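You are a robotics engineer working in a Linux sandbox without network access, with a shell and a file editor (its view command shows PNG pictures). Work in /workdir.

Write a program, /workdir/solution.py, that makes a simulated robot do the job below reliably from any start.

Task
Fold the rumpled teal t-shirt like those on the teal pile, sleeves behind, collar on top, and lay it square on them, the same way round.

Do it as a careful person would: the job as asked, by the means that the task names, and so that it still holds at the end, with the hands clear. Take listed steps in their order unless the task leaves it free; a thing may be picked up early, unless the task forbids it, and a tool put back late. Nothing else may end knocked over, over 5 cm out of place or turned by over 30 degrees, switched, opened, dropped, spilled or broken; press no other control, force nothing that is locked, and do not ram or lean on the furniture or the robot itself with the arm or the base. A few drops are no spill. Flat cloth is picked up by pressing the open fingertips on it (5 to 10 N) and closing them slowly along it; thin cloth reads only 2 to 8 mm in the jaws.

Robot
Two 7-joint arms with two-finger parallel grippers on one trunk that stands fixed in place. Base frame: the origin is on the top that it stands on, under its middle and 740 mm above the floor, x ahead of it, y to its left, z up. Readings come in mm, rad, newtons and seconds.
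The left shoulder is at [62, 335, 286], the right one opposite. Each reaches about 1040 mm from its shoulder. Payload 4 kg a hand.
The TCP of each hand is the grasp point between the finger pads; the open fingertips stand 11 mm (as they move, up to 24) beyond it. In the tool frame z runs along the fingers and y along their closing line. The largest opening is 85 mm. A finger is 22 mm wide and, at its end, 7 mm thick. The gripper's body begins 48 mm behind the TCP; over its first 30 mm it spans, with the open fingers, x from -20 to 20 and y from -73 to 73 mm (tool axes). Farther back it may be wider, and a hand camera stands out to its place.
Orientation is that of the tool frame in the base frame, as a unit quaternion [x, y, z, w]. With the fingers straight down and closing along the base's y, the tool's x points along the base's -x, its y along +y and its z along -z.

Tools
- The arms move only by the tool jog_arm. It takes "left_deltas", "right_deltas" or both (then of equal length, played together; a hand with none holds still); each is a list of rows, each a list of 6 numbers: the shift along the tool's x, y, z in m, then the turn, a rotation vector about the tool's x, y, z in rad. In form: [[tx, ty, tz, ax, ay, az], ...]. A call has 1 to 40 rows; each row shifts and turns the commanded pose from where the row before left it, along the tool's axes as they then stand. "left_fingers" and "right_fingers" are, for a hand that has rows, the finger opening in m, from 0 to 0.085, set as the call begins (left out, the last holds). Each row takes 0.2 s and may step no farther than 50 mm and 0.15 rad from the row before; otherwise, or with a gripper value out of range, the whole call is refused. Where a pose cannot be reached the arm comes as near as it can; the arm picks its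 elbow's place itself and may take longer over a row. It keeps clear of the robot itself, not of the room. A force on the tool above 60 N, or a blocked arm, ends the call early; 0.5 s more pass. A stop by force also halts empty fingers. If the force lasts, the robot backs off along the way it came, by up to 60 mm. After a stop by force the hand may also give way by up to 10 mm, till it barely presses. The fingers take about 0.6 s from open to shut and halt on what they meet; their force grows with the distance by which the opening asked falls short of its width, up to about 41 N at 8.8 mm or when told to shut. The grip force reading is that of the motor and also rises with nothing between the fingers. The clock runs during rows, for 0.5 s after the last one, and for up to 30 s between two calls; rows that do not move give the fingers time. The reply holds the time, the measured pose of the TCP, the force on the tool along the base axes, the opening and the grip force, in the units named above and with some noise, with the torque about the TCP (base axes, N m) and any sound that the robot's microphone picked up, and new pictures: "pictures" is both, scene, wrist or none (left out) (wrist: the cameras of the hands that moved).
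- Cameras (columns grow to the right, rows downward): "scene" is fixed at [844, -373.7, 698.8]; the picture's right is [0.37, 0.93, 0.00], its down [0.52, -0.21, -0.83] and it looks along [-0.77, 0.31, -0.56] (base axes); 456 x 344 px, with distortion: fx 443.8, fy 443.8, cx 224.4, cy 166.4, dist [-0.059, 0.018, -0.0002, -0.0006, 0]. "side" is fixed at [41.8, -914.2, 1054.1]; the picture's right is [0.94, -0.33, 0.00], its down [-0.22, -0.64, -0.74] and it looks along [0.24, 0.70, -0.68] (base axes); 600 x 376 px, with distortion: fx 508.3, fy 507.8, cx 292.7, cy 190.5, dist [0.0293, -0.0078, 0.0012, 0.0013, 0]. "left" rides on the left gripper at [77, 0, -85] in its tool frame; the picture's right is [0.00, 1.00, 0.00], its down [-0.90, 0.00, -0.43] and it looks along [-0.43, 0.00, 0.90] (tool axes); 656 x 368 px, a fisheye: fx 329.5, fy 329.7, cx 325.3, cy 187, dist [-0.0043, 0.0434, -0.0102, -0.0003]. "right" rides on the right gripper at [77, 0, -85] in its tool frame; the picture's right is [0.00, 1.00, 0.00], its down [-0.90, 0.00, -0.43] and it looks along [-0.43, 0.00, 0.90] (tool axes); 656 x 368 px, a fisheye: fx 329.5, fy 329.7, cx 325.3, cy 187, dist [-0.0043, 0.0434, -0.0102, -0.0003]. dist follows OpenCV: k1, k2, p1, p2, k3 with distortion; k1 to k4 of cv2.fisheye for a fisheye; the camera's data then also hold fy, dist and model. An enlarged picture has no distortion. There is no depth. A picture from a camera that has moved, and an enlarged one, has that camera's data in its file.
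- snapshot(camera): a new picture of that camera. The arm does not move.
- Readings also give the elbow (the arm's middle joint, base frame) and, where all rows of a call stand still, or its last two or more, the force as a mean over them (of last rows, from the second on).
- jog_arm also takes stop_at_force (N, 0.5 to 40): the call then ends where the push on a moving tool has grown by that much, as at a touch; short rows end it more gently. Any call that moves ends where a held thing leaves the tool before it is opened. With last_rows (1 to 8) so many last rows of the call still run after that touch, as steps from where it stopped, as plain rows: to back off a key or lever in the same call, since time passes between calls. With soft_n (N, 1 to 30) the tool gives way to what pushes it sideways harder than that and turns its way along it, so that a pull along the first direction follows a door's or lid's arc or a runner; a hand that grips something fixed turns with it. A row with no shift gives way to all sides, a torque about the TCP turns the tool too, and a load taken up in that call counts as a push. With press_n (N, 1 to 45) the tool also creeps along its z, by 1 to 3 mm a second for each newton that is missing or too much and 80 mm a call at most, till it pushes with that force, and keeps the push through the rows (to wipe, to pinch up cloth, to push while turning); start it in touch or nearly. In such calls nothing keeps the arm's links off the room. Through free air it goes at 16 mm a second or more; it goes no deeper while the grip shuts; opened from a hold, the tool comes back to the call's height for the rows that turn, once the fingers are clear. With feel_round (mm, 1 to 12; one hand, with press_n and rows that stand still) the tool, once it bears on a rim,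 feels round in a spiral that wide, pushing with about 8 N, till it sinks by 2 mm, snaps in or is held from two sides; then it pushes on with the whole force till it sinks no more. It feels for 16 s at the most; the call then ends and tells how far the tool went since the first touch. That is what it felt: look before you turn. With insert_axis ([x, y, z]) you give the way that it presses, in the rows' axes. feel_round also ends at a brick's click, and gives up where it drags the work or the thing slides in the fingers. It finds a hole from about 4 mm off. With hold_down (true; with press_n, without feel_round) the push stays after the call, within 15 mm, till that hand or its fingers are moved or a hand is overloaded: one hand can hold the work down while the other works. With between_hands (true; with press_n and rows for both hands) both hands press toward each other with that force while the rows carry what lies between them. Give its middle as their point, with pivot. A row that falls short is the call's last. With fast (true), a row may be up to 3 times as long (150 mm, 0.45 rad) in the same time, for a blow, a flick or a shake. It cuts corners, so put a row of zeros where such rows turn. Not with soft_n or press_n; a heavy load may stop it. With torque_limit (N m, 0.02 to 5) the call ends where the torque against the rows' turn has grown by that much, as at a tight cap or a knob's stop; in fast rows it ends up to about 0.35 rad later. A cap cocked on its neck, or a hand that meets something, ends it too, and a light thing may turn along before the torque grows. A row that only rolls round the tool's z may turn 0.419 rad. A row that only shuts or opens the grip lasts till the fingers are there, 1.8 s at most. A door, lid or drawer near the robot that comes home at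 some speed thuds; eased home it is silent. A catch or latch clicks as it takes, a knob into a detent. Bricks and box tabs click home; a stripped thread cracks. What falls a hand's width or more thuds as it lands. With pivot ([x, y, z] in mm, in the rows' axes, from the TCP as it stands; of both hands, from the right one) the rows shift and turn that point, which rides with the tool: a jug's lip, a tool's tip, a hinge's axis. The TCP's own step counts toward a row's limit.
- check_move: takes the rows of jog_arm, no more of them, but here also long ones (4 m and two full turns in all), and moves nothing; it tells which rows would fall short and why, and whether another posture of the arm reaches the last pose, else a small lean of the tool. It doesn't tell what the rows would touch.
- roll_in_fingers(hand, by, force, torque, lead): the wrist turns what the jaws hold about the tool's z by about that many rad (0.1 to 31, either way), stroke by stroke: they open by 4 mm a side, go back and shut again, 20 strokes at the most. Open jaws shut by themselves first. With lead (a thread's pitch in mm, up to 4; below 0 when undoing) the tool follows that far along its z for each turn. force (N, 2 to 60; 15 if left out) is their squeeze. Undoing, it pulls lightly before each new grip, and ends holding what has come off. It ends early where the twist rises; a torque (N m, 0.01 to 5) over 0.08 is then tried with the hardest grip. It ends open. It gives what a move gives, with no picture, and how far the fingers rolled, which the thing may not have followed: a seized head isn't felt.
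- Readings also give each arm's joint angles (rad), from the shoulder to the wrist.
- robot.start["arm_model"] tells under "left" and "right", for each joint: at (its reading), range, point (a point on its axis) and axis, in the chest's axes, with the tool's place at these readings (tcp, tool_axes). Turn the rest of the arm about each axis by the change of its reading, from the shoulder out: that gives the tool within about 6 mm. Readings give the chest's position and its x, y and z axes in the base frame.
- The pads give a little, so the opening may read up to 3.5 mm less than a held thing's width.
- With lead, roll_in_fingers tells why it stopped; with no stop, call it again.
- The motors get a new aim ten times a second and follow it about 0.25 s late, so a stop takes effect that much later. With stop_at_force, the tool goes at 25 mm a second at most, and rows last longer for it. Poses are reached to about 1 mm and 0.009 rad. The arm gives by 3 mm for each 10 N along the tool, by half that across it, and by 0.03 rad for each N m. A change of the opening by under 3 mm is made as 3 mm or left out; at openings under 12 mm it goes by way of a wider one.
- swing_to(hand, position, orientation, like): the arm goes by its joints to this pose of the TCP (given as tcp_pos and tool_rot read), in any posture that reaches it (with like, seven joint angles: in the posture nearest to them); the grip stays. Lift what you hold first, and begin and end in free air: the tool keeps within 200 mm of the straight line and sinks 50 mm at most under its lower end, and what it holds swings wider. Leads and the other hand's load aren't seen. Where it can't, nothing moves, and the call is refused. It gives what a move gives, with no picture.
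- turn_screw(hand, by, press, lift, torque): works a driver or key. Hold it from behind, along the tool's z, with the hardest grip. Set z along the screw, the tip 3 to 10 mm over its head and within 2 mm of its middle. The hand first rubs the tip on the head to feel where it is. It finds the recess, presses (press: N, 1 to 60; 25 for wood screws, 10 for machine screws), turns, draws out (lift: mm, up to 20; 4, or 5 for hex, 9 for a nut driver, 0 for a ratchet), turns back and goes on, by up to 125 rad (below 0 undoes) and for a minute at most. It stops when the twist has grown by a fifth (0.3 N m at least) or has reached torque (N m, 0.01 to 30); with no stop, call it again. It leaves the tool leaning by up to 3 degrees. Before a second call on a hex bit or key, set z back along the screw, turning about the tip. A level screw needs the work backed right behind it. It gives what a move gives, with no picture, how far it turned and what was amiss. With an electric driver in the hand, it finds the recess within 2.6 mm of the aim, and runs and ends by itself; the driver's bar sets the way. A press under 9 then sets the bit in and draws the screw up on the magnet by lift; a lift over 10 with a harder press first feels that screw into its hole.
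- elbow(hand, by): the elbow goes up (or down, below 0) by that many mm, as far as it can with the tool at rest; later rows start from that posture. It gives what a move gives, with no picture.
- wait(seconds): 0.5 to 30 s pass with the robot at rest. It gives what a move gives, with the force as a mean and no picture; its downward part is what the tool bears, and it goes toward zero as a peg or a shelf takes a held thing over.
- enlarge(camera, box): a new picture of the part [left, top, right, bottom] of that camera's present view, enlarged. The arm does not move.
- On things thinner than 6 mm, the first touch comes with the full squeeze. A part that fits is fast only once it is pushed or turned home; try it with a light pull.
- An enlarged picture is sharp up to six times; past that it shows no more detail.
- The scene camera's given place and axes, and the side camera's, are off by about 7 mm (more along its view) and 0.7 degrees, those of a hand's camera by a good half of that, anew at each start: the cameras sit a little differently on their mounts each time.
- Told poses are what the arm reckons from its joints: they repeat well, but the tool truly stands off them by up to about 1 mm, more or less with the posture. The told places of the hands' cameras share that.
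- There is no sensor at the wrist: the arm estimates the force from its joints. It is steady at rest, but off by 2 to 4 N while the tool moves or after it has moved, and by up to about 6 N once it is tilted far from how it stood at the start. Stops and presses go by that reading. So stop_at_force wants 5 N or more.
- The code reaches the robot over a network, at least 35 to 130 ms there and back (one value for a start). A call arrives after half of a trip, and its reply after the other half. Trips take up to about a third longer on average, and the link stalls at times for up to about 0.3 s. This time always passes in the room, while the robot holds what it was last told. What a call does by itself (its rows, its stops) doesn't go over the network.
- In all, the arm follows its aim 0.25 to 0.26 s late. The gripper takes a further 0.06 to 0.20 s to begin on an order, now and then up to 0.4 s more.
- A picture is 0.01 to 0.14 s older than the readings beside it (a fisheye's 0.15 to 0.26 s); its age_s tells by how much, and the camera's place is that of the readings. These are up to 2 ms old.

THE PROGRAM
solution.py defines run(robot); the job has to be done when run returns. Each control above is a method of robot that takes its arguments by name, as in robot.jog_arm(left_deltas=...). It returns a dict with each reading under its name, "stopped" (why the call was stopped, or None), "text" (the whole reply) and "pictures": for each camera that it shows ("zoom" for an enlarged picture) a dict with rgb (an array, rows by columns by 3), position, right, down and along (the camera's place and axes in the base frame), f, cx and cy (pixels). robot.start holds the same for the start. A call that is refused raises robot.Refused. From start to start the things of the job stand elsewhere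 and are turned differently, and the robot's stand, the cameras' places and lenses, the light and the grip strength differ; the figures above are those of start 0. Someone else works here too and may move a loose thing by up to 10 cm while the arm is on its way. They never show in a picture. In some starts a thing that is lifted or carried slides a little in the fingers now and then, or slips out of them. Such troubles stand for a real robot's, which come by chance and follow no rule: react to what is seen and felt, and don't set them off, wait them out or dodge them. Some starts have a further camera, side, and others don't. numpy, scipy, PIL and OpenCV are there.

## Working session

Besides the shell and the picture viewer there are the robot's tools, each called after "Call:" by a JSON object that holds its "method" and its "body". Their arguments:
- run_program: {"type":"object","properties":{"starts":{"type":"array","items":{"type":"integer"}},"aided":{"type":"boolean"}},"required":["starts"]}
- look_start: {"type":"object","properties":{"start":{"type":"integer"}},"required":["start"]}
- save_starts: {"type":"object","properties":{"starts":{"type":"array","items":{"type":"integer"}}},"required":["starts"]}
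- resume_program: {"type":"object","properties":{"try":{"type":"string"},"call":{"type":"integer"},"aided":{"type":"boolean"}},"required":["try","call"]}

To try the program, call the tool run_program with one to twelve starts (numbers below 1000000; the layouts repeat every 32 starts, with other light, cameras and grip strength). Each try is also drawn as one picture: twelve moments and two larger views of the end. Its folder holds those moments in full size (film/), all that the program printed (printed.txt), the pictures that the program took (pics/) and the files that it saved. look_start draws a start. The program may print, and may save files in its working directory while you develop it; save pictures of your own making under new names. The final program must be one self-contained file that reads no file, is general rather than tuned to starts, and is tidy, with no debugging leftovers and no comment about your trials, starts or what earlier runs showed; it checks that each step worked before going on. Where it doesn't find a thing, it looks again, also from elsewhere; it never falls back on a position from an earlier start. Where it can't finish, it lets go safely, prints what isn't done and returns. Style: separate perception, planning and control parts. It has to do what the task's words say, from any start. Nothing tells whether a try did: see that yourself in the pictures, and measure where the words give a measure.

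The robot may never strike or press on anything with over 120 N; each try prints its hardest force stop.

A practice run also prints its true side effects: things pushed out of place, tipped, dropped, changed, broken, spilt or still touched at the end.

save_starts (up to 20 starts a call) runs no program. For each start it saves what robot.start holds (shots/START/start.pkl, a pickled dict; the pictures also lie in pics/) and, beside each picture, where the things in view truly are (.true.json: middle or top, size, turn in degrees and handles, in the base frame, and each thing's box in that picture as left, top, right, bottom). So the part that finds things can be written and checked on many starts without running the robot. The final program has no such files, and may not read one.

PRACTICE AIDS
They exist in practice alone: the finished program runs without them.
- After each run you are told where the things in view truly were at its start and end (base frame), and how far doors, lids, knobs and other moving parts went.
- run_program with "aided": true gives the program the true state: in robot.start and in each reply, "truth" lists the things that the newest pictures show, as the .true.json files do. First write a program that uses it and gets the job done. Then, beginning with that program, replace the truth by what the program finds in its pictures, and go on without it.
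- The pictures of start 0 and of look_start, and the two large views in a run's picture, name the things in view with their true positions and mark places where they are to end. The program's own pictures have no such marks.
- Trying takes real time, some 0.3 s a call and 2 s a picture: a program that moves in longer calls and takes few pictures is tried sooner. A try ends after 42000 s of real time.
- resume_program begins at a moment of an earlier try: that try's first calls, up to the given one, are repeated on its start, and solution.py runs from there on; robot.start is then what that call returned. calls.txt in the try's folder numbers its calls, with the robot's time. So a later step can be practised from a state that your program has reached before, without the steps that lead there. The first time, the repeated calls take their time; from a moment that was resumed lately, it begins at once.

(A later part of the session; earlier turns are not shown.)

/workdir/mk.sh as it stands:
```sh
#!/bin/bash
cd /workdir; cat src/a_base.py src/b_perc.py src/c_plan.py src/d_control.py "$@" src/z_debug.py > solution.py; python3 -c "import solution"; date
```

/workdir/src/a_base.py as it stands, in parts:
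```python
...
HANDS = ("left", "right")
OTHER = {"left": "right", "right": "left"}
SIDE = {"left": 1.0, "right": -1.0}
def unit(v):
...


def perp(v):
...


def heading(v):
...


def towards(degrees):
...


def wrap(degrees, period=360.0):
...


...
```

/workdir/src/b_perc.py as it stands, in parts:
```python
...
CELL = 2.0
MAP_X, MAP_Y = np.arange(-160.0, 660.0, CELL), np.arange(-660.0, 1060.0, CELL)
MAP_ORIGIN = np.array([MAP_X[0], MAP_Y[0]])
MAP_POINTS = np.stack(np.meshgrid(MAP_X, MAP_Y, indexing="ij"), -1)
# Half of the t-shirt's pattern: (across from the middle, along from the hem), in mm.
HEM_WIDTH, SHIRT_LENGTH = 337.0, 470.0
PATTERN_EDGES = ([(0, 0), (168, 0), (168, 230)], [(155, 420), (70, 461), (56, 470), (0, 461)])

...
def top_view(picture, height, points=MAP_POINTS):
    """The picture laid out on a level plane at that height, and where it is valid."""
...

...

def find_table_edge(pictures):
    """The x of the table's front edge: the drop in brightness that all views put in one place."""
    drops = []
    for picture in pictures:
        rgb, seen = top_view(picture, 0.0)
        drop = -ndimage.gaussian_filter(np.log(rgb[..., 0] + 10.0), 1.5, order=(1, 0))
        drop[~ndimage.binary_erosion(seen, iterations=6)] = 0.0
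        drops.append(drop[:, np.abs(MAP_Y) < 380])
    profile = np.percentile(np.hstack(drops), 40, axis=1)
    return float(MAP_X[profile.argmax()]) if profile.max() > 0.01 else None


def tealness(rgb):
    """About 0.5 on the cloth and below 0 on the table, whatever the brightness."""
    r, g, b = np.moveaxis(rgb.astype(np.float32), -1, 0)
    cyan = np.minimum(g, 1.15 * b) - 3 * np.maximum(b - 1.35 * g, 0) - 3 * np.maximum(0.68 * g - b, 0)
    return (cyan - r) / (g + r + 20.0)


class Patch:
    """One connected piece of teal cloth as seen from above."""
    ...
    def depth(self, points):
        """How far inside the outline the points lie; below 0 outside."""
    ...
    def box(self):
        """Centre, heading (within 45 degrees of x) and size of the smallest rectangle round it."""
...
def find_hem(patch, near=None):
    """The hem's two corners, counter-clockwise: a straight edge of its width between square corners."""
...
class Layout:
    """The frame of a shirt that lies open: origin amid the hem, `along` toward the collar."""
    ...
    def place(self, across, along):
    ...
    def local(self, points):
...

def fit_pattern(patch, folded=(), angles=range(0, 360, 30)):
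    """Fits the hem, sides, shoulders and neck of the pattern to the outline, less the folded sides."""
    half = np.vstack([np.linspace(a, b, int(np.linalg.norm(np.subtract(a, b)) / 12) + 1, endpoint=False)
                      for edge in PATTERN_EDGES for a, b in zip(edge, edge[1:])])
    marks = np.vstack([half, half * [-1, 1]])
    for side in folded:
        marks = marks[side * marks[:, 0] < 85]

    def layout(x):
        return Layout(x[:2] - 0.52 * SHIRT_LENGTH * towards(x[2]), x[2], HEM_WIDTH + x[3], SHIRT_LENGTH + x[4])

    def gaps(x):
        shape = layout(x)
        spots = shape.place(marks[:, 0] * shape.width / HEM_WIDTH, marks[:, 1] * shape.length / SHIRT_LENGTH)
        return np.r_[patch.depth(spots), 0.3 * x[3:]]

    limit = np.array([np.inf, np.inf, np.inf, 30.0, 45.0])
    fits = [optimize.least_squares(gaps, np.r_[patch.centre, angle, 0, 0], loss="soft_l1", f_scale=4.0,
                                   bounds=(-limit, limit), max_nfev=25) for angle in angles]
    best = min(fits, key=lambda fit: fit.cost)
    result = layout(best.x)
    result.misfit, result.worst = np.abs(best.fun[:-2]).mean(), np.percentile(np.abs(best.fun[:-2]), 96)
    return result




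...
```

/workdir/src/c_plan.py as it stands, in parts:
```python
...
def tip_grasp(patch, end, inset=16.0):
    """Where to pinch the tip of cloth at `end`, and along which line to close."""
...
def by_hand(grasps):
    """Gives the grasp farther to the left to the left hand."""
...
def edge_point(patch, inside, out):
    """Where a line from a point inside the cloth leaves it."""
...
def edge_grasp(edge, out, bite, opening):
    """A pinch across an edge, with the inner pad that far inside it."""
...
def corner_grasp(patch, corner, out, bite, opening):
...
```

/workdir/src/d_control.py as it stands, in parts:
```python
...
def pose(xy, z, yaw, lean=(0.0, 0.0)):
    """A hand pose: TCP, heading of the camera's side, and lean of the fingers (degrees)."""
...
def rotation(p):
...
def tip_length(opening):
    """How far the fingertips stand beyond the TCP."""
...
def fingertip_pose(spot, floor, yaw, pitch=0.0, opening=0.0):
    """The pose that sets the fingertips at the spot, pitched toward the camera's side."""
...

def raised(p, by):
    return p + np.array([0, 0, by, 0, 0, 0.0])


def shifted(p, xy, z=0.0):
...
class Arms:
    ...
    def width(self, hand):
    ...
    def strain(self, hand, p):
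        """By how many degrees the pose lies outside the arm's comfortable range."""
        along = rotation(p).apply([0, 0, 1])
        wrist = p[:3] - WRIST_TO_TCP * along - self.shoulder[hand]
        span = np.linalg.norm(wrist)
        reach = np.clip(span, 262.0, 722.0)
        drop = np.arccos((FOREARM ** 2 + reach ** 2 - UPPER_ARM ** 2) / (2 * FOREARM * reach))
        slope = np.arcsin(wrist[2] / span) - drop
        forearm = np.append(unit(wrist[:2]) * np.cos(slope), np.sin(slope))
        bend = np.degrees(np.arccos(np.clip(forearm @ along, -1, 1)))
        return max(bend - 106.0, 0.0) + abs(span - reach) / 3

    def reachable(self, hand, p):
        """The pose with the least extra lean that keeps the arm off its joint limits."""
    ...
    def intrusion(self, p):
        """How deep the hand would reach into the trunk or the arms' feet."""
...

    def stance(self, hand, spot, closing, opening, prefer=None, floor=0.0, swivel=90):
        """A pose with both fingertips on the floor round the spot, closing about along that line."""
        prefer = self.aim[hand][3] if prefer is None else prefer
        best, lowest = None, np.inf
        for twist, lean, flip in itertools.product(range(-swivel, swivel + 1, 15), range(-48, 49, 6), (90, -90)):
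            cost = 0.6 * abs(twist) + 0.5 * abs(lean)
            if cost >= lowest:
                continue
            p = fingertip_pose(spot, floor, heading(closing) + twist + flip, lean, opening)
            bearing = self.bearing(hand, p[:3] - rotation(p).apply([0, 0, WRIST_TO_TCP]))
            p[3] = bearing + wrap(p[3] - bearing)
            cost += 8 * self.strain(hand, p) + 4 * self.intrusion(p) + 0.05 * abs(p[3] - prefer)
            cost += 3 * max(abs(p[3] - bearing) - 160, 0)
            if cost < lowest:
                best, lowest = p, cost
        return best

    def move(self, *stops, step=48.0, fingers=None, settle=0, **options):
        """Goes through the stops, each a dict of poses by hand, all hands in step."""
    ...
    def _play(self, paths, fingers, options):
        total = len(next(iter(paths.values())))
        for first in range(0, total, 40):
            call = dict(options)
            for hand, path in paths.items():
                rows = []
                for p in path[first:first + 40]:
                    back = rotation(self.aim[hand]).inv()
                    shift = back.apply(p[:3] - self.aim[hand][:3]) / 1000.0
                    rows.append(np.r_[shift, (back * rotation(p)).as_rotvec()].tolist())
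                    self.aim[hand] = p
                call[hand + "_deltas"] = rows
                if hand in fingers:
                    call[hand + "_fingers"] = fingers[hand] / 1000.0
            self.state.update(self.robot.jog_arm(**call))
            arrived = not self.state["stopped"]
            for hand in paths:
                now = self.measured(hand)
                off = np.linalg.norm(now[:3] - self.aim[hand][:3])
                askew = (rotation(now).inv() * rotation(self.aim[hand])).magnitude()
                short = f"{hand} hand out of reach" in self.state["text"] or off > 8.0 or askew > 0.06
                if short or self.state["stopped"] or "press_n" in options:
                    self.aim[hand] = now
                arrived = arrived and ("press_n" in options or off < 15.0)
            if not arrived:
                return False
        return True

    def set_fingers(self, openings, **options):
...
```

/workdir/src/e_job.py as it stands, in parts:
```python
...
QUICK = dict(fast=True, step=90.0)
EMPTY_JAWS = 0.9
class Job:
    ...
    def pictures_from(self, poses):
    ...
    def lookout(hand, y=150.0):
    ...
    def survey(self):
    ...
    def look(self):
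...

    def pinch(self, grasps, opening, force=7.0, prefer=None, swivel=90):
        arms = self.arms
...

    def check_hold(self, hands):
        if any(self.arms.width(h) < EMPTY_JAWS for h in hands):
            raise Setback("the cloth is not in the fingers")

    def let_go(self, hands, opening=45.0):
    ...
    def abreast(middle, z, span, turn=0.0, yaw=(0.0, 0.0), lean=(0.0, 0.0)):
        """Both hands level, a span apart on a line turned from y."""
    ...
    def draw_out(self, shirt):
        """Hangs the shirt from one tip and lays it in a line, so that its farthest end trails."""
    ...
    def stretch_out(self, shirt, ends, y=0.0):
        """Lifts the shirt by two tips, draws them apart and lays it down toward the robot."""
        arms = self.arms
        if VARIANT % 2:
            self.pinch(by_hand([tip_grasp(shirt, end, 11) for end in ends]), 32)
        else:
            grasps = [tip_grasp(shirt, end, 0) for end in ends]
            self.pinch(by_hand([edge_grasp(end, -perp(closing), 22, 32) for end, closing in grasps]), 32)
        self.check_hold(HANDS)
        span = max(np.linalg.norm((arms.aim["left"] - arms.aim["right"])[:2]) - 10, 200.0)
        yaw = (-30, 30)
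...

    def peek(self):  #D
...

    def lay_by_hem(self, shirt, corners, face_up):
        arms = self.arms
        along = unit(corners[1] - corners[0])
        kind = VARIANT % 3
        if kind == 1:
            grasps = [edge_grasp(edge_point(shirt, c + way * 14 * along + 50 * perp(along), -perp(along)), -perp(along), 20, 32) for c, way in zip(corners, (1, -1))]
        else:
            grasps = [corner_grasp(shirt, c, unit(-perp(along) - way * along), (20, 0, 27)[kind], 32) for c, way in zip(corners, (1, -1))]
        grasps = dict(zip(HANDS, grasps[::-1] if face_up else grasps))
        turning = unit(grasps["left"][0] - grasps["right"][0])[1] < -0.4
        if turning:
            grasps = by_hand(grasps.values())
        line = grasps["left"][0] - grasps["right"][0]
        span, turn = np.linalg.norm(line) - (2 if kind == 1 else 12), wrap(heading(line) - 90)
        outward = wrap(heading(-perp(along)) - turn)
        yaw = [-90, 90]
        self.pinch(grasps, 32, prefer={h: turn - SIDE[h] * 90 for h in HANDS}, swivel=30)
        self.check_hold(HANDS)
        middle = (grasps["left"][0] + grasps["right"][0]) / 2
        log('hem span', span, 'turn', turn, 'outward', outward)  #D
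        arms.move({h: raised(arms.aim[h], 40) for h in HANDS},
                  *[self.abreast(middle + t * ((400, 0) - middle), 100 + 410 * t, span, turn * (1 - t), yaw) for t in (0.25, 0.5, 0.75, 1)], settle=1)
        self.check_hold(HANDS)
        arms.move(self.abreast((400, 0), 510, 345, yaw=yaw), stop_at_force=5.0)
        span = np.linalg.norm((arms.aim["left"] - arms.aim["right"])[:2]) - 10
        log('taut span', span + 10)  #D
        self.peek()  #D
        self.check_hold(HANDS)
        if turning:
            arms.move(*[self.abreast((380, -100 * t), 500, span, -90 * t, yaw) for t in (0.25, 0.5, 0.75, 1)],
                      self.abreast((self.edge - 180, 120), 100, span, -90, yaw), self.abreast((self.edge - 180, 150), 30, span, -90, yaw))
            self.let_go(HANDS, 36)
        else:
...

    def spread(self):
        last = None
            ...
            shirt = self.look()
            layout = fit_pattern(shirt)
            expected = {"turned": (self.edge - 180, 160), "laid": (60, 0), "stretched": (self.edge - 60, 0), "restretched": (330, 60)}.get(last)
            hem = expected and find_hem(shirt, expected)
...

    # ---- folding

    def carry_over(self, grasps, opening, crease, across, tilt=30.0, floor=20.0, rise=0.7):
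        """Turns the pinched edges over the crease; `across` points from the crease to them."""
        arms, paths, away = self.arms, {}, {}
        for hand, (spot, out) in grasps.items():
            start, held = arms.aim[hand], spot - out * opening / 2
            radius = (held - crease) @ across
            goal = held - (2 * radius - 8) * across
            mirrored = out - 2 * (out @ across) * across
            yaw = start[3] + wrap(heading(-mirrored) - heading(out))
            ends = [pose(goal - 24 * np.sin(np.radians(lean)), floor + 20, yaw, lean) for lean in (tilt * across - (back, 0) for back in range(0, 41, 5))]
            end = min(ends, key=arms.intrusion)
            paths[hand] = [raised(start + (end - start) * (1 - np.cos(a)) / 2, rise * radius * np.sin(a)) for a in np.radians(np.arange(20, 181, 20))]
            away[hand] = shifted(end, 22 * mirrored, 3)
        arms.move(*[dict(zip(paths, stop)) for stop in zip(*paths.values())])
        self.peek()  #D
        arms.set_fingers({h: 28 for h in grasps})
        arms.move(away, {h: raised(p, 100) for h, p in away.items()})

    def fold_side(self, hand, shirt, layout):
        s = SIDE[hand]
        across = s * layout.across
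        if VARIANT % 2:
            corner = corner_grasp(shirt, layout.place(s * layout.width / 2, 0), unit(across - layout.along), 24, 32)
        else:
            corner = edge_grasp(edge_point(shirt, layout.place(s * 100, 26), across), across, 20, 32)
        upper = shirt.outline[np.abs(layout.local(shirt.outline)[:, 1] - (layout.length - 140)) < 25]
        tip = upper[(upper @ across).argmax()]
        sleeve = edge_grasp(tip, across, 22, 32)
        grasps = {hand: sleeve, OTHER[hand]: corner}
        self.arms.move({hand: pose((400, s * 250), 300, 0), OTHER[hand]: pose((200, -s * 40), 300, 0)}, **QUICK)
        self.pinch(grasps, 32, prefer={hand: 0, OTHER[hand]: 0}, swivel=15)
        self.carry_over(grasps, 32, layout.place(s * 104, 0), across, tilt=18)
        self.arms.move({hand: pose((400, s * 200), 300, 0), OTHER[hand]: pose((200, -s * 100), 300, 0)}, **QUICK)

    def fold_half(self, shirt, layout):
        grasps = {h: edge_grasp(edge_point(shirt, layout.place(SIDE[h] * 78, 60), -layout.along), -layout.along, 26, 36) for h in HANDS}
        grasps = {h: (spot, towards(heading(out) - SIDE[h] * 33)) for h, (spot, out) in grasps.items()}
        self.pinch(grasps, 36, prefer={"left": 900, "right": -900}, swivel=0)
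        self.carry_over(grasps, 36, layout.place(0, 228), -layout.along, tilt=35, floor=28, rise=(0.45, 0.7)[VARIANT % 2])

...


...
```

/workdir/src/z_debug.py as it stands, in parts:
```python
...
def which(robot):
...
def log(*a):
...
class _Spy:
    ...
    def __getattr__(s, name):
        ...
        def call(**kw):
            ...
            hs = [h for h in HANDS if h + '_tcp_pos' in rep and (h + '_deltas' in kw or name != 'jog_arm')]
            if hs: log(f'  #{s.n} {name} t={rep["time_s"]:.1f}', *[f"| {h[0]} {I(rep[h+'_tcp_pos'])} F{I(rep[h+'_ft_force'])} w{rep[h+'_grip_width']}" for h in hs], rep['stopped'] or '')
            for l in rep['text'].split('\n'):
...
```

```bash
cd /workdir && cp -r src old/src_010 && python3 - <<'EOF'
p='src/b_perc.py'; s=open(p).read()
s=s.replace('''HEM_WIDTH, SHIRT_LENGTH = 337.0, 470.0
PATTERN_EDGES = ([(0, 0), (168, 0), (168, 230)], [(155, 420), (70, 461), (56, 470), (0, 461)])''','''HEM_WIDTH, SHIRT_LENGTH = 348.0, 482.0
PATTERN_EDGES = ([(0, 0), (174, 0), (174, 260)], [(158, 434), (70, 473), (56, 482), (0, 471)])''')
a=s.index('def find_table_edge'); b=s.index('def tealness')
s=s[:a]+'''def find_table_edge(pictures):
    """The x of the table's front edge: a drop in brightness that runs across the whole view."""
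    edges = []
    for picture in pictures:
        rgb, seen = top_view(picture, 0.0)
        drop = -ndimage.gaussian_filter(np.log(rgb[..., 0] + 10.0), 2.5, order=(1, 0))
        drop[~ndimage.binary_erosion(seen, iterations=8)] = 0.0
        profile = np.percentile(drop[:, np.abs(MAP_Y) < 380], 40, axis=1)
        if profile.max() > 0.01:
            edges.append(MAP_X[profile.argmax()])
    return float(np.mean(edges)) if edges else None


'''+s[b:]
s=s.replace("def fit_pattern(patch, folded=(), angles=range(0, 360, 30)):","def fit_pattern(patch, table_edge, folded=(), angles=range(0, 360, 30)):")
s=s.replace('''        return np.r_[patch.depth(spots), 0.3 * x[3:]]''','''        spots[:, 0] = np.minimum(spots[:, 0], table_edge + 16.0)
        return np.r_[patch.depth(spots) * np.where(np.abs(marks[:, 0]) > 170, 1.0, 0.4), 0.3 * x[3:]]''')
open(p,'w').write(s)

p='src/d_control.py'; s=open(p).read()
s=s.replace("cost += 3 * max(abs(p[3] - bearing) - 160, 0)","cost += 3 * max(abs(p[3] - bearing) - 140, 0)")
s=s.replace("262.0, 722.0","262.0, 727.0")
s=s.replace('''def raised(p, by):''','''def tip_pose(xy, z, yaw, lean=(0.0, 0.0)):
    """The pose that puts the tips of the shut fingers at that place."""
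    p = pose(xy, z, yaw, lean)
    p[:3] -= rotation(p).apply([0, 0, tip_length(0.0)])
    return p


def tip_of(p):
    return p[:3] + rotation(p).apply([0, 0, tip_length(0.0)])


def raised(p, by):''')
s=s.replace('''    def stance(self''','''    def placed(self, hand, xy, z, yaw, lean=(0.0, 0.0)):
        """A pose with the fingertips at that place, leaning as much more as reach and room demand."""
        options = []
        for back in range(0, 41, 2):
            p = self.reachable(hand, tip_pose(xy, z, yaw, np.subtract(lean, (back, 0))))
            options.append(tip_pose(xy, z, yaw, p[4:]))
            if self.intrusion(options[-1]) == 0:
                break
        return min(options, key=self.intrusion)

    def stance(self''')
s=s.replace('''        total = len(next(iter(paths.values())))
''','''        total = len(next(iter(paths.values())))
        if DRY: paths = {h: [raised(p, max(0, 135 - p[2]) * (p[1] < 350 and p[0] > 110)) for p in path] for h, path in paths.items()}; options = {k: v for k, v in options.items() if k == 'fast'}  #D
''')
open(p,'w').write(s)

p='src/z_debug.py'; s=open(p).read()
s=s.replace('''w{rep[h+'_grip_width']}"''','''w{rep[h+'_grip_width']} q{I(np.degrees(rep[h+'_joint angles']))} e{I(rep[h+'_elbow'])}".replace(', ', ',')''')
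open(p,'w').write(s)

p='src/e_job.py'; s=open(p).read()
a=s.index('    def pinch('); b=s.index('    def check_hold')
s=s[:a]+'''    def pinch(self, grasps, opening, prefer=None, swivel=90):
        self.pinch_at({h: self.arms.stance(h, spot, closing, opening, (prefer or {}).get(h), swivel=swivel)
                       for h, (spot, closing) in grasps.items()}, opening)

    def pinch_at(self, down, opening, force=7.0):
        arms, jaws = self.arms, {h: opening for h in down}
        log('pinch', down)  #D
        arms.move({h: raised(p, 90) for h, p in down.items()}, fingers=jaws, **QUICK)
        arms.move({h: raised(p, 20) for h, p in down.items()}, {h: raised(p, 5) for h, p in down.items()})
        arms.move(fingers=jaws, settle=3, press_n=force)
        arms.set_fingers({h: 0 for h in down}, press_n=force)

'''+s[b:]
s=s.replace("        if any(self.arms.width(h) < EMPTY_JAWS","        if DRY: return  #D\n        if any(self.arms.width(h) < EMPTY_JAWS")
a=s.index('        if VARIANT % 2:\n            self.pinch(by_hand([tip_grasp(shirt, end, 11)'); b=s.index('        self.check_hold(HANDS)\n        span = max(')
s=s[:a]+'''        grasps = [tip_grasp(shirt, end, 0) for end in ends]
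        self.pinch(by_hand([edge_grasp(end, -perp(closing), 22, 32) for end, closing in grasps]), 32)
'''+s[b:]
a=s.index('    def lay_by_hem'); b=s.index('    def spread')
s=s[:a]+'''    def lay_by_hem(self, shirt, corners, face_up):
        arms = self.arms
        along = unit(corners[1] - corners[0])
        grasps = [edge_grasp(edge_point(shirt, c + way * 14 * along + 50 * perp(along), -perp(along)), -perp(along), 21, 32) for c, way in zip(corners, (1, -1))]
        grasps = dict(zip(HANDS, grasps[::-1] if face_up else grasps))
        turning = unit(grasps["left"][0] - grasps["right"][0])[1] < -0.4
        if turning:
            grasps = by_hand(grasps.values())
        line = grasps["left"][0] - grasps["right"][0]
        span, turn = np.linalg.norm(line) + 14, wrap(heading(line) - 90)
        yaw = [-90, 90]
        self.pinch(grasps, 32, prefer={h: turn - SIDE[h] * 90 for h in HANDS}, swivel=30)
        self.check_hold(HANDS)
        middle = (grasps["left"][0] + grasps["right"][0]) / 2
        log('hem span', span, 'turn', turn)  #D
        arms.move({h: raised(arms.aim[h], 40) for h in HANDS},
                  *[self.abreast(middle + t * ((400, 0) - middle), 100 + 420 * t, span, turn * (1 - t), yaw) for t in (0.25, 0.5, 0.75, 1)], settle=1)
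        self.check_hold(HANDS)
        if turning:
            arms.move(*[self.abreast((380, -100 * t), 500, span, -90 * t, yaw) for t in (0.25, 0.5, 0.75, 1)],
                      self.abreast((self.edge - 180, 120), 100, span, -90, yaw), self.abreast((self.edge - 180, 150), 30, span, -90, yaw))
            self.let_go(HANDS, 36)
        else:
            down = {h: tip_pose((88, SIDE[h] * span / 2), 16, -SIDE[h] * 90, (-30, 0)) for h in HANDS}
            arms.move(self.abreast((self.edge + 60, 0), 500, span, yaw=yaw), self.abreast((self.edge + 50, 0), 290, span, yaw=yaw),
                      self.abreast((self.edge - 130, 0), 200, span, yaw=yaw), self.abreast((180, 0), 90, span, yaw=yaw, lean=(-15, 0)), down)
            self.check_hold(HANDS)
            arms.set_fingers({h: 28 for h in HANDS})
            arms.move({h: shifted(down[h], (-35, 0), 0) for h in HANDS}, {h: shifted(down[h], (-20, 0), 100) for h in HANDS})
        return turning

'''+s[b:]
s=s.replace("layout = fit_pattern(shirt)\n","layout = fit_pattern(shirt, self.edge)\n")
s=s[:s.index('    # ---- folding')]+'''    # ---- folding

    def fold_side(self, hand, shirt, layout):
        arms, s, opening = self.arms, SIDE[hand], 32
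        across = s * layout.across
        along = layout.local(shirt.outline)[:, 1]
        upper = shirt.outline[(along > 300) & (shirt.outline[:, 0] < self.edge - 15)]
        tip = upper[(upper @ across).argmax()]
        edges = {hand: edge_point(shirt, tip - 6 * layout.along - 30 * across, across), OTHER[hand]: edge_point(shirt, layout.place(s * 100, 30), across)}
        arms.move({hand: pose((400, s * 250), 300, 0), OTHER[hand]: pose((200, -s * 40), 300, 0)}, **QUICK)
        self.pinch({h: edge_grasp(edge, across, 24, opening) for h, edge in edges.items()}, opening, prefer={h: 0 for h in HANDS}, swivel=15)
        tilt = (0, 12)[VARIANT % 2]
        paths = {}
        for h, edge in edges.items():
            start, held = arms.aim[h], edge - 24 * across
            radius = (held - layout.place(s * 103, 0)) @ across
            end = arms.placed(h, held - (2 * radius - 8) * across, 16, start[3], tilt * across)
            paths[h] = [raised(start + (end - start) * (1 - np.cos(a)) / 2, 0.7 * radius * np.sin(a)) for a in np.radians(np.arange(20, 181, 20))]
        arms.move(*[dict(zip(paths, stop)) for stop in zip(*paths.values())])
        arms.set_fingers({h: 28 for h in HANDS})
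        away = {h: shifted(path[-1], -25 * across, 2) for h, path in paths.items()}
        arms.move(away, {h: raised(p, 100) for h, p in away.items()})
        arms.move({hand: pose((400, s * 200), 300, 0), OTHER[hand]: pose((200, -s * 60), 300, 0)}, **QUICK)

    def fold_half(self, shirt, layout):
        arms, opening = self.arms, 36
        along, across = layout.along, layout.across
        if VARIANT // 2 % 2:
            sides = {h: edge_point(shirt, layout.place(0, 18), SIDE[h] * across) for h in HANDS}
            grasps = {h: edge_grasp(sides[h], SIDE[h] * across, 28, opening) for h in HANDS}
        else:
            grasps = {h: corner_grasp(shirt, layout.place(SIDE[h] * 105, 0), unit(SIDE[h] * across - along), 34, opening) for h in HANDS}
        arms.move({h: pose((200, SIDE[h] * 110), 250, SIDE[h] * 10) for h in HANDS}, **QUICK)
        self.pinch(grasps, opening, prefer={h: 0 for h in HANDS}, swivel=15)
        span = np.linalg.norm(grasps["left"][0] - grasps["right"][0]) - 12
        start = (grasps["left"][0] + grasps["right"][0]) / 2
        first = {h: arms.aim[h][3] for h in HANDS}

        def stop(middle, z, turned, lean, angle=layout.angle):
            return {h: arms.placed(h, middle + SIDE[h] * span / 2 * perp(towards(angle)), z, first[h] + turned * (angle + SIDE[h] * 90 - first[h]), (lean, 0)) for h in HANDS}

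        arms.move(stop(start + 10 * along, 60, 0, 0), stop(start + 30 * along, 215, 0, 0), stop(start + 150 * along, 215, 0.7, 0), settle=1)
        pictures = [self.picture(h) for h in HANDS]
        self.peek()  #D
        neck = np.array(self.robot.truth['neck'][:2]) if not DRY else np.array([450., 0])  #D
        goal = neck - 22 * along
        arms.move(stop(goal - 90 * along, 150, 1, -20), stop(goal - 20 * along, 70, 1, -35), stop(goal, 24, 1, -40))
        self.peek()  #D
        arms.set_fingers({h: 28 for h in HANDS})
        away = {h: shifted(arms.aim[h], 35 * along, 0) for h in HANDS}
        arms.move(away, {h: raised(p, 100) for h, p in away.items()})

    def transfer(self, shirt):
        arms, opening = self.arms, 40
        centre, angle, size = shirt.box()
        out, across = towards(angle), perp(towards(angle))
        bite = (28, 36)[VARIANT % 2]
        corner = VARIANT // 4 % 3 == 1
        offsets = {"left": 88, "right": -88} if corner else {"left": 72, "right": -76}
        spots = {h: edge_grasp(edge_point(shirt, centre + offsets[h] * across, out), out, bite, opening)[0] for h in HANDS}
        down = {h: fingertip_pose(spots[h], 0, angle + 90, pitch, opening) for h, pitch in zip(HANDS, (0, 50))}
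        if corner:
            spot, _ = corner_grasp(shirt, centre + size[0] / 2 * out - size[1] / 2 * across, unit(out - across), bite + 8, opening)
            down["right"] = fingertip_pose(spot, 0, angle + 45, 0, opening)
        self.pinch_at(down, opening)
        (px, py), _, _ = self.pile

        def stop(x, y, z, flip=0.0):
            return {"left": arms.placed("left", (x, y + offsets["left"] + 3), z, 90, (40 * flip, 0)),
                    "right": arms.placed("right", (x, y + offsets["right"] - 3), z, 90 + 50 * flip, (0, 50))}

        x, y = (spots["left"] + spots["right"]) / 2
        arms.move({h: shifted(arms.aim[h], (-10, 0), 50) for h in HANDS}, stop(x - 50, y, 180), stop(px + 130, y, 300), settle=1)
        self.peek()  #D
        arms.move(*[stop(px + 130, y + t * (py - y), 300) for t in (0.5, 0.75, 0.9, 1)], step=35, settle=2)
        self.peek()  #D
        arms.move(stop(px + 130, py, 268), *[stop(px + 130 - 214 * t, py, 268 - 182 * t + 25 * np.sin(np.pi * t), t) for t in (0.2, 0.4, 0.6, 0.8, 1)], step=30)
        self.peek()  #D
        arms.set_fingers({h: 26 for h in HANDS})
        away = stop(px - 120, py, 88, 1)
        arms.move(away, {h: raised(p, 50) for h, p in away.items()})
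        arms.move({"left": raised(away["left"], 150), "right": arms.placed("right", (px, py - 150), 250, 90, (0, 50))})
        self.pictures_from({"left": pose((px - 30, py), 380, 0, (15, 0)), "right": pose((px + 30, py - 260), 150, 90, (0, 60))})


def fold_all(job, shirt, layout):
    job.fold_side("left", shirt, layout)
    shirt = job.look(); new = fit_pattern(shirt, job.edge, [1], [0]); log('LAYOUT', new.origin, new.angle, new.width, new.length, new.misfit)
    job.fold_side("right", shirt, layout)
    shirt = job.look(); log('STRIP', shirt.box())
    centre, angle, size = shirt.box()
    job.fold_half(shirt, Layout(centre - size[0] / 2 * towards(angle), angle))
    shirt = job.look(); log('BOX', shirt.box())
    job.transfer(shirt)


def dry(job):
    def poly(*pts):
        m = np.zeros(MAP_POINTS.shape[:2], np.uint8); pts = np.array(pts + tuple((x, -y) for x, y in pts[::-1]))
        cv2.fillPoly(m, [np.int32((pts - MAP_ORIGIN)[:, ::-1] / CELL)], 1); return Patch(m > 0, m < 0)
    job.look(); job.draw_out(poly((200, 50), (300, 50))); job.look()
    sh = poly((290, 240), (320, 240)); job.stretch_out(sh, [np.array([305, 240.]), np.array([305, -240.])]); job.look()
    sh = poly((150, 174), (450, 174)); job.lay_by_hem(sh, find_hem(sh, (450, 0)), True); job.look()
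    sh = poly((60, 174), (337, 174), (330, 210), (425, 260), (490, 160), (496, 60)); lay = fit_pattern(sh, job.edge)
    for h in HANDS:
        job.fold_side(h, sh, lay); job.look()
    job.fold_half(poly((55, 107), (496, 107)), Layout((55, 0), 0)); job.look()
    job.transfer(poly((220, 107), (460, 107)))


DRY = True
def run(robot):
    global VARIANT; VARIANT = which(robot)  #D
    job = Job(robot)
    job.survey()
    if DRY: return dry(job)
    found = job.spread()
    if found:
        fold_all(job, *found)
'''
open(p,'w').write(s)
EOF
./mk.sh src/e_job.py; cat > /tmp/t3.py <<'EOF'
import sys; sys.path.insert(0,'/workdir')
import fake, solution as S
j=fake.job(0); j.look=lambda:j.pictures_from({h: j.lookout(h) for h in S.HANDS}); S.dry(j)
EOF
python3 /tmp/t3.py | tail -12 | cut -c1-250
```

```text
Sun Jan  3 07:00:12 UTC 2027
14 rows 1 l [305. 234. 135.] q[ 36  11  18 134  -6  36 -14] r [ 305. -234.  135.] q[ 26  11   5 133  -2  36 -19] gap 344 pole 242 
15 rows 7 l [380. 229. 440.] q[38  3 22 79 -1 98 14] r [ 380. -229.  440.] q[25  3  8 79  0 98 13] gap 308 pole 249 
16 rows 2 l [380. 285. 440.] q[33  1 26 81  0 98 23] r [ 380. -285.  440.] q[20  1 13 81  0 98 23] gap 364 pole 258 
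17 rows 12 l [170. 260. 135.] q[ 47  16  16 136  -3  54   2] r [ 170. -260.  135.] q[ 35  16   2 136   0  54  -3] gap 255 pole 216 
18 rows 1 l [170. 260. 135.] q[ 47  16  16 136  -3  54   2] r [ 170. -260.  135.] q[ 35  16   2 136   0  54  -3] gap 255 pole 216 
19 rows 3 l [170. 260. 245.] q[ 50   1  17 125   1  80  -3] r [ 170. -260.  245.] q[ 36   1   2 124   1  80  -4] gap 255 pole 227 
20 rows 6 l [245. 150. 550.] q[ 55 -13  -5  75  15 104 -55] r [ 245. -150.  550.] q[ 38 -14 -15  75  11 103 -49] gap 181 pole 140 
21 rows 6 l [447. 159. 135.] q[ 39  28  22 106 -13  48  79] r [ 447. -160.  135.] q[ 29  27   8 106  -5  47  71] gap 109 pole 177 
22 rows 3 l [447. 159. 135.] q[ 39  28  22 106 -13  48  79] r [ 447. -160.  135.] q[ 29  27   8 106  -5  47  71] gap 109 pole 232 
23 rows 3 l [447. 159. 135.] q[ 39  28  22 106 -13  48  79] r [ 447. -160.  135.] q[ 29  27   8 106  -5  47  71] gap 109 pole 232 
24 rows 1 l [447. 159. 135.] q[ 39  28  22 106 -13  48  79] r [ 447. -160.  135.] q[ 29  27   8 106  -5  47  71] gap 109 pole 232 
25 rows 12 l [400. 167. 520.] q[ 46   6  25  62  -3 105  68] r [ 400. -167.  520.] q[ 32   6   9  61  -1 105  66] gap 109 pole 225 Traceback (most recent call last):
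  File "/tmp/t3.py", line 3, in <module>
    j=fake.job(0); j.look=lambda:j.pictures_from({h: j.lookout(h) for h in S.HANDS}); S.dry(j)
                                                                                      ~~~~~^^^
  File "/workdir/solution.py", line 799, in dry
    sh = poly((150, 174), (450, 174)); job.lay_by_hem(sh, find_hem(sh, (450, 0)), True); job.look()
                                       ~~~~~~~~~~~~~~^^^^^^^^^^^^^^^^^^^^^^^^^^^^^^^^^^
  File "/workdir/solution.py", line 660, in lay_by_hem
    arms.move(self.abreast((self.edge + 60, 0), 500, span, yaw=yaw), self.abreast((self.edge + 50, 0), 290, span, yaw=yaw),
    ~~~~~~~~~^^^^^^^^^^^^^^^^^^^^^^^^^^^^^^^^^^^^^^^^^^^^^^^^^^^^^^^^^^^^^^^^^^^^^^^^^^^^^^^^^^^^^^^^^^^^^^^^^^^^^^^^^^^^^^
              self.abreast((self.edge - 130, 0), 200, span, yaw=yaw), self.abreast((180, 0), 90, span, yaw=yaw, lean=(-15, 0)), down)
              ^^^^^^^^^^^^^^^^^^^^^^^^^^^^^^^^^^^^^^^^^^^^^^^^^^^^^^^^^^^^^^^^^^^^^^^^^^^^^^^^^^^^^^^^^^^^^^^^^^^^^^^^^^^^^^^^^^^^^^^
  File "/workdir/solution.py", line 480, in move
    return self._play({h: path[1:] + path[-1:] * settle for h, path in paths.items()}, fingers or {}, options)
           ~~~~~~~~~~^^^^^^^^^^^^^^^^^^^^^^^^^^^^^^^^^^^^^^^^^^^^^^^^^^^^^^^^^^^^^^^^^^^^^^^^^^^^^^^^^^^^^^^^^
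  File "/workdir/solution.py", line 502, in _play
    self.state.update(self.robot.jog_arm(**call))
                      ~~~~~~~~~~~~~~~~~~^^^^^^^^
  File "/workdir/fake.py", line 25, in jog_arm
    r=np.array(k[h+'_deltas'][i]); assert np.linalg.norm(r[:3])<=0.05*m and np.linalg.norm(r[3:])<=0.15*m,r
                                          ^^^^^^^^^^^^^^^^^^^^^^^^^^^^^^^^^^^^^^^^^^^^^^^^^^^^^^^^^^^^^^^
AssertionError: [ 0.  -0.   0.1 -0.1 -0.  -0. ]
```

Call:
{"method": "run_program", "body": {"starts": [1,2], "aided": true}}

```text
start 1: the program crashed; ended at 82 s after 46 calls; force stops 0; side effects: none; picture: runs/011_start1/film.png
truly, at the start (base frame, mm): teal t-shirt middle [268.0, -201.0, 33.0], its own corners (two of the hem, then the upper outer ends) [[305.0, -166.0, 35.0], [308.0, -191.0, 1.0], [250.0, -237.0, 1.0], [278.0, -81.0, 11.0]], the middle of its top edge [209.0, -177.0, 2.0], 17% lying open
truly, at the end (base frame, mm): teal t-shirt middle [268.0, -201.0, 33.0], its own corners (two of the hem, then the upper outer ends) [[305.0, -166.0, 35.0], [308.0, -191.0, 1.0], [250.0, -237.0, 1.0], [278.0, -81.0, 11.0]], the middle of its top edge [209.0, -177.0, 2.0], 17% lying open
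Traceback (most recent call last):
  File "solution.py", line 855, in run
    _run(_Spy(robot))
    ~~~~^^^^^^^^^^^^^
  File "solution.py", line 812, in run
    if DRY: return dry(job)
                   ~~~^^^^^
  File "solution.py", line 799, in dry
    sh = poly((150, 174), (450, 174)); job.lay_by_hem(sh, find_hem(sh, (450, 0)), True); job.look()
                                       ~~~~~~~~~~~~~~^^^^^^^^^^^^^^^^^^^^^^^^^^^^^^^^^^
  File "solution.py", line 660, in lay_by_hem
    arms.move(self.abreast((self.edge + 60, 0), 500, span, yaw=yaw), self.abreast((self.edge + 50, 0), 290, span, yaw=yaw),
    ~~~~~~~~~^^^^^^^^^^^^^^^^^^^^^^^^^^^^^^^^^^^^^^^^^^^^^^^^^^^^^^^^^^^^^^^^^^^^^^^^^^^^^^^^^^^^^^^^^^^^^^^^^^^^^^^^^^^^^^
  File "solution.py", line 480, in move
    return self._play({h: path[1:] + path[-1:] * settle for h, path in paths.items()}, fingers or {}, options)
           ~~~~~~~~~~^^^^^^^^^^^^^^^^^^^^^^^^^^^^^^^^^^^^^^^^^^^^^^^^^^^^^^^^^^^^^^^^^^^^^^^^^^^^^^^^^^^^^^^^^
  File "solution.py", line 502, in _play
    self.state.update(self.robot.jog_arm(**call))
                      ~~~~~~~~~~~~~~~~~~^^^^^^^^
  File "solution.py", line 840, in call
    rep = f(**kw); s.n += 1
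Refused: row 21 steps farther than a row can; nothing moved

start 2: the program crashed; ended at 77 s after 46 calls; force stops 0; side effects: none; picture: runs/011_start2/film.png
truly, at the start (base frame, mm): teal t-shirt middle [246.0, -10.0, 33.0], its own corners (two of the hem, then the upper outer ends) [[266.0, 37.0, 35.0], [279.0, 16.0, 1.0], [245.0, -51.0, 1.0], [206.0, 103.0, 11.0]], the middle of its top edge [183.0, -13.0, 2.0], 17% lying open
truly, at the end (base frame, mm): teal t-shirt middle [246.0, -10.0, 33.0], its own corners (two of the hem, then the upper outer ends) [[266.0, 37.0, 35.0], [279.0, 16.0, 1.0], [245.0, -51.0, 1.0], [206.0, 103.0, 11.0]], the middle of its top edge [183.0, -13.0, 2.0], 17% lying open
Traceback (most recent call last):
  File "solution.py", line 855, in run
    _run(_Spy(robot))
    ~~~~^^^^^^^^^^^^^
  File "solution.py", line 812, in run
    if DRY: return dry(job)
                   ~~~^^^^^
  File "solution.py", line 799, in dry
    sh = poly((150, 174), (450, 174)); job.lay_by_hem(sh, find_hem(sh, (450, 0)), True); job.look()
                                       ~~~~~~~~~~~~~~^^^^^^^^^^^^^^^^^^^^^^^^^^^^^^^^^^
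  File "solution.py", line 660, in lay_by_hem
    arms.move(self.abreast((self.edge + 60, 0), 500, span, yaw=yaw), self.abreast((self.edge + 50, 0), 290, span, yaw=yaw),
    ~~~~~~~~~^^^^^^^^^^^^^^^^^^^^^^^^^^^^^^^^^^^^^^^^^^^^^^^^^^^^^^^^^^^^^^^^^^^^^^^^^^^^^^^^^^^^^^^^^^^^^^^^^^^^^^^^^^^^^^
  File "solution.py", line 480, in move
    return self._play({h: path[1:] + path[-1:] * settle for h, path in paths.items()}, fingers or {}, options)
           ~~~~~~~~~~^^^^^^^^^^^^^^^^^^^^^^^^^^^^^^^^^^^^^^^^^^^^^^^^^^^^^^^^^^^^^^^^^^^^^^^^^^^^^^^^^^^^^^^^^
  File "solution.py", line 502, in _play
    self.state.update(self.robot.jog_arm(**call))
                      ~~~~~~~~~~~~~~~~~~^^^^^^^^
  File "solution.py", line 840, in call
    rep = f(**kw); s.n += 1
Refused: row 21 steps farther than a row can; nothing moved
```

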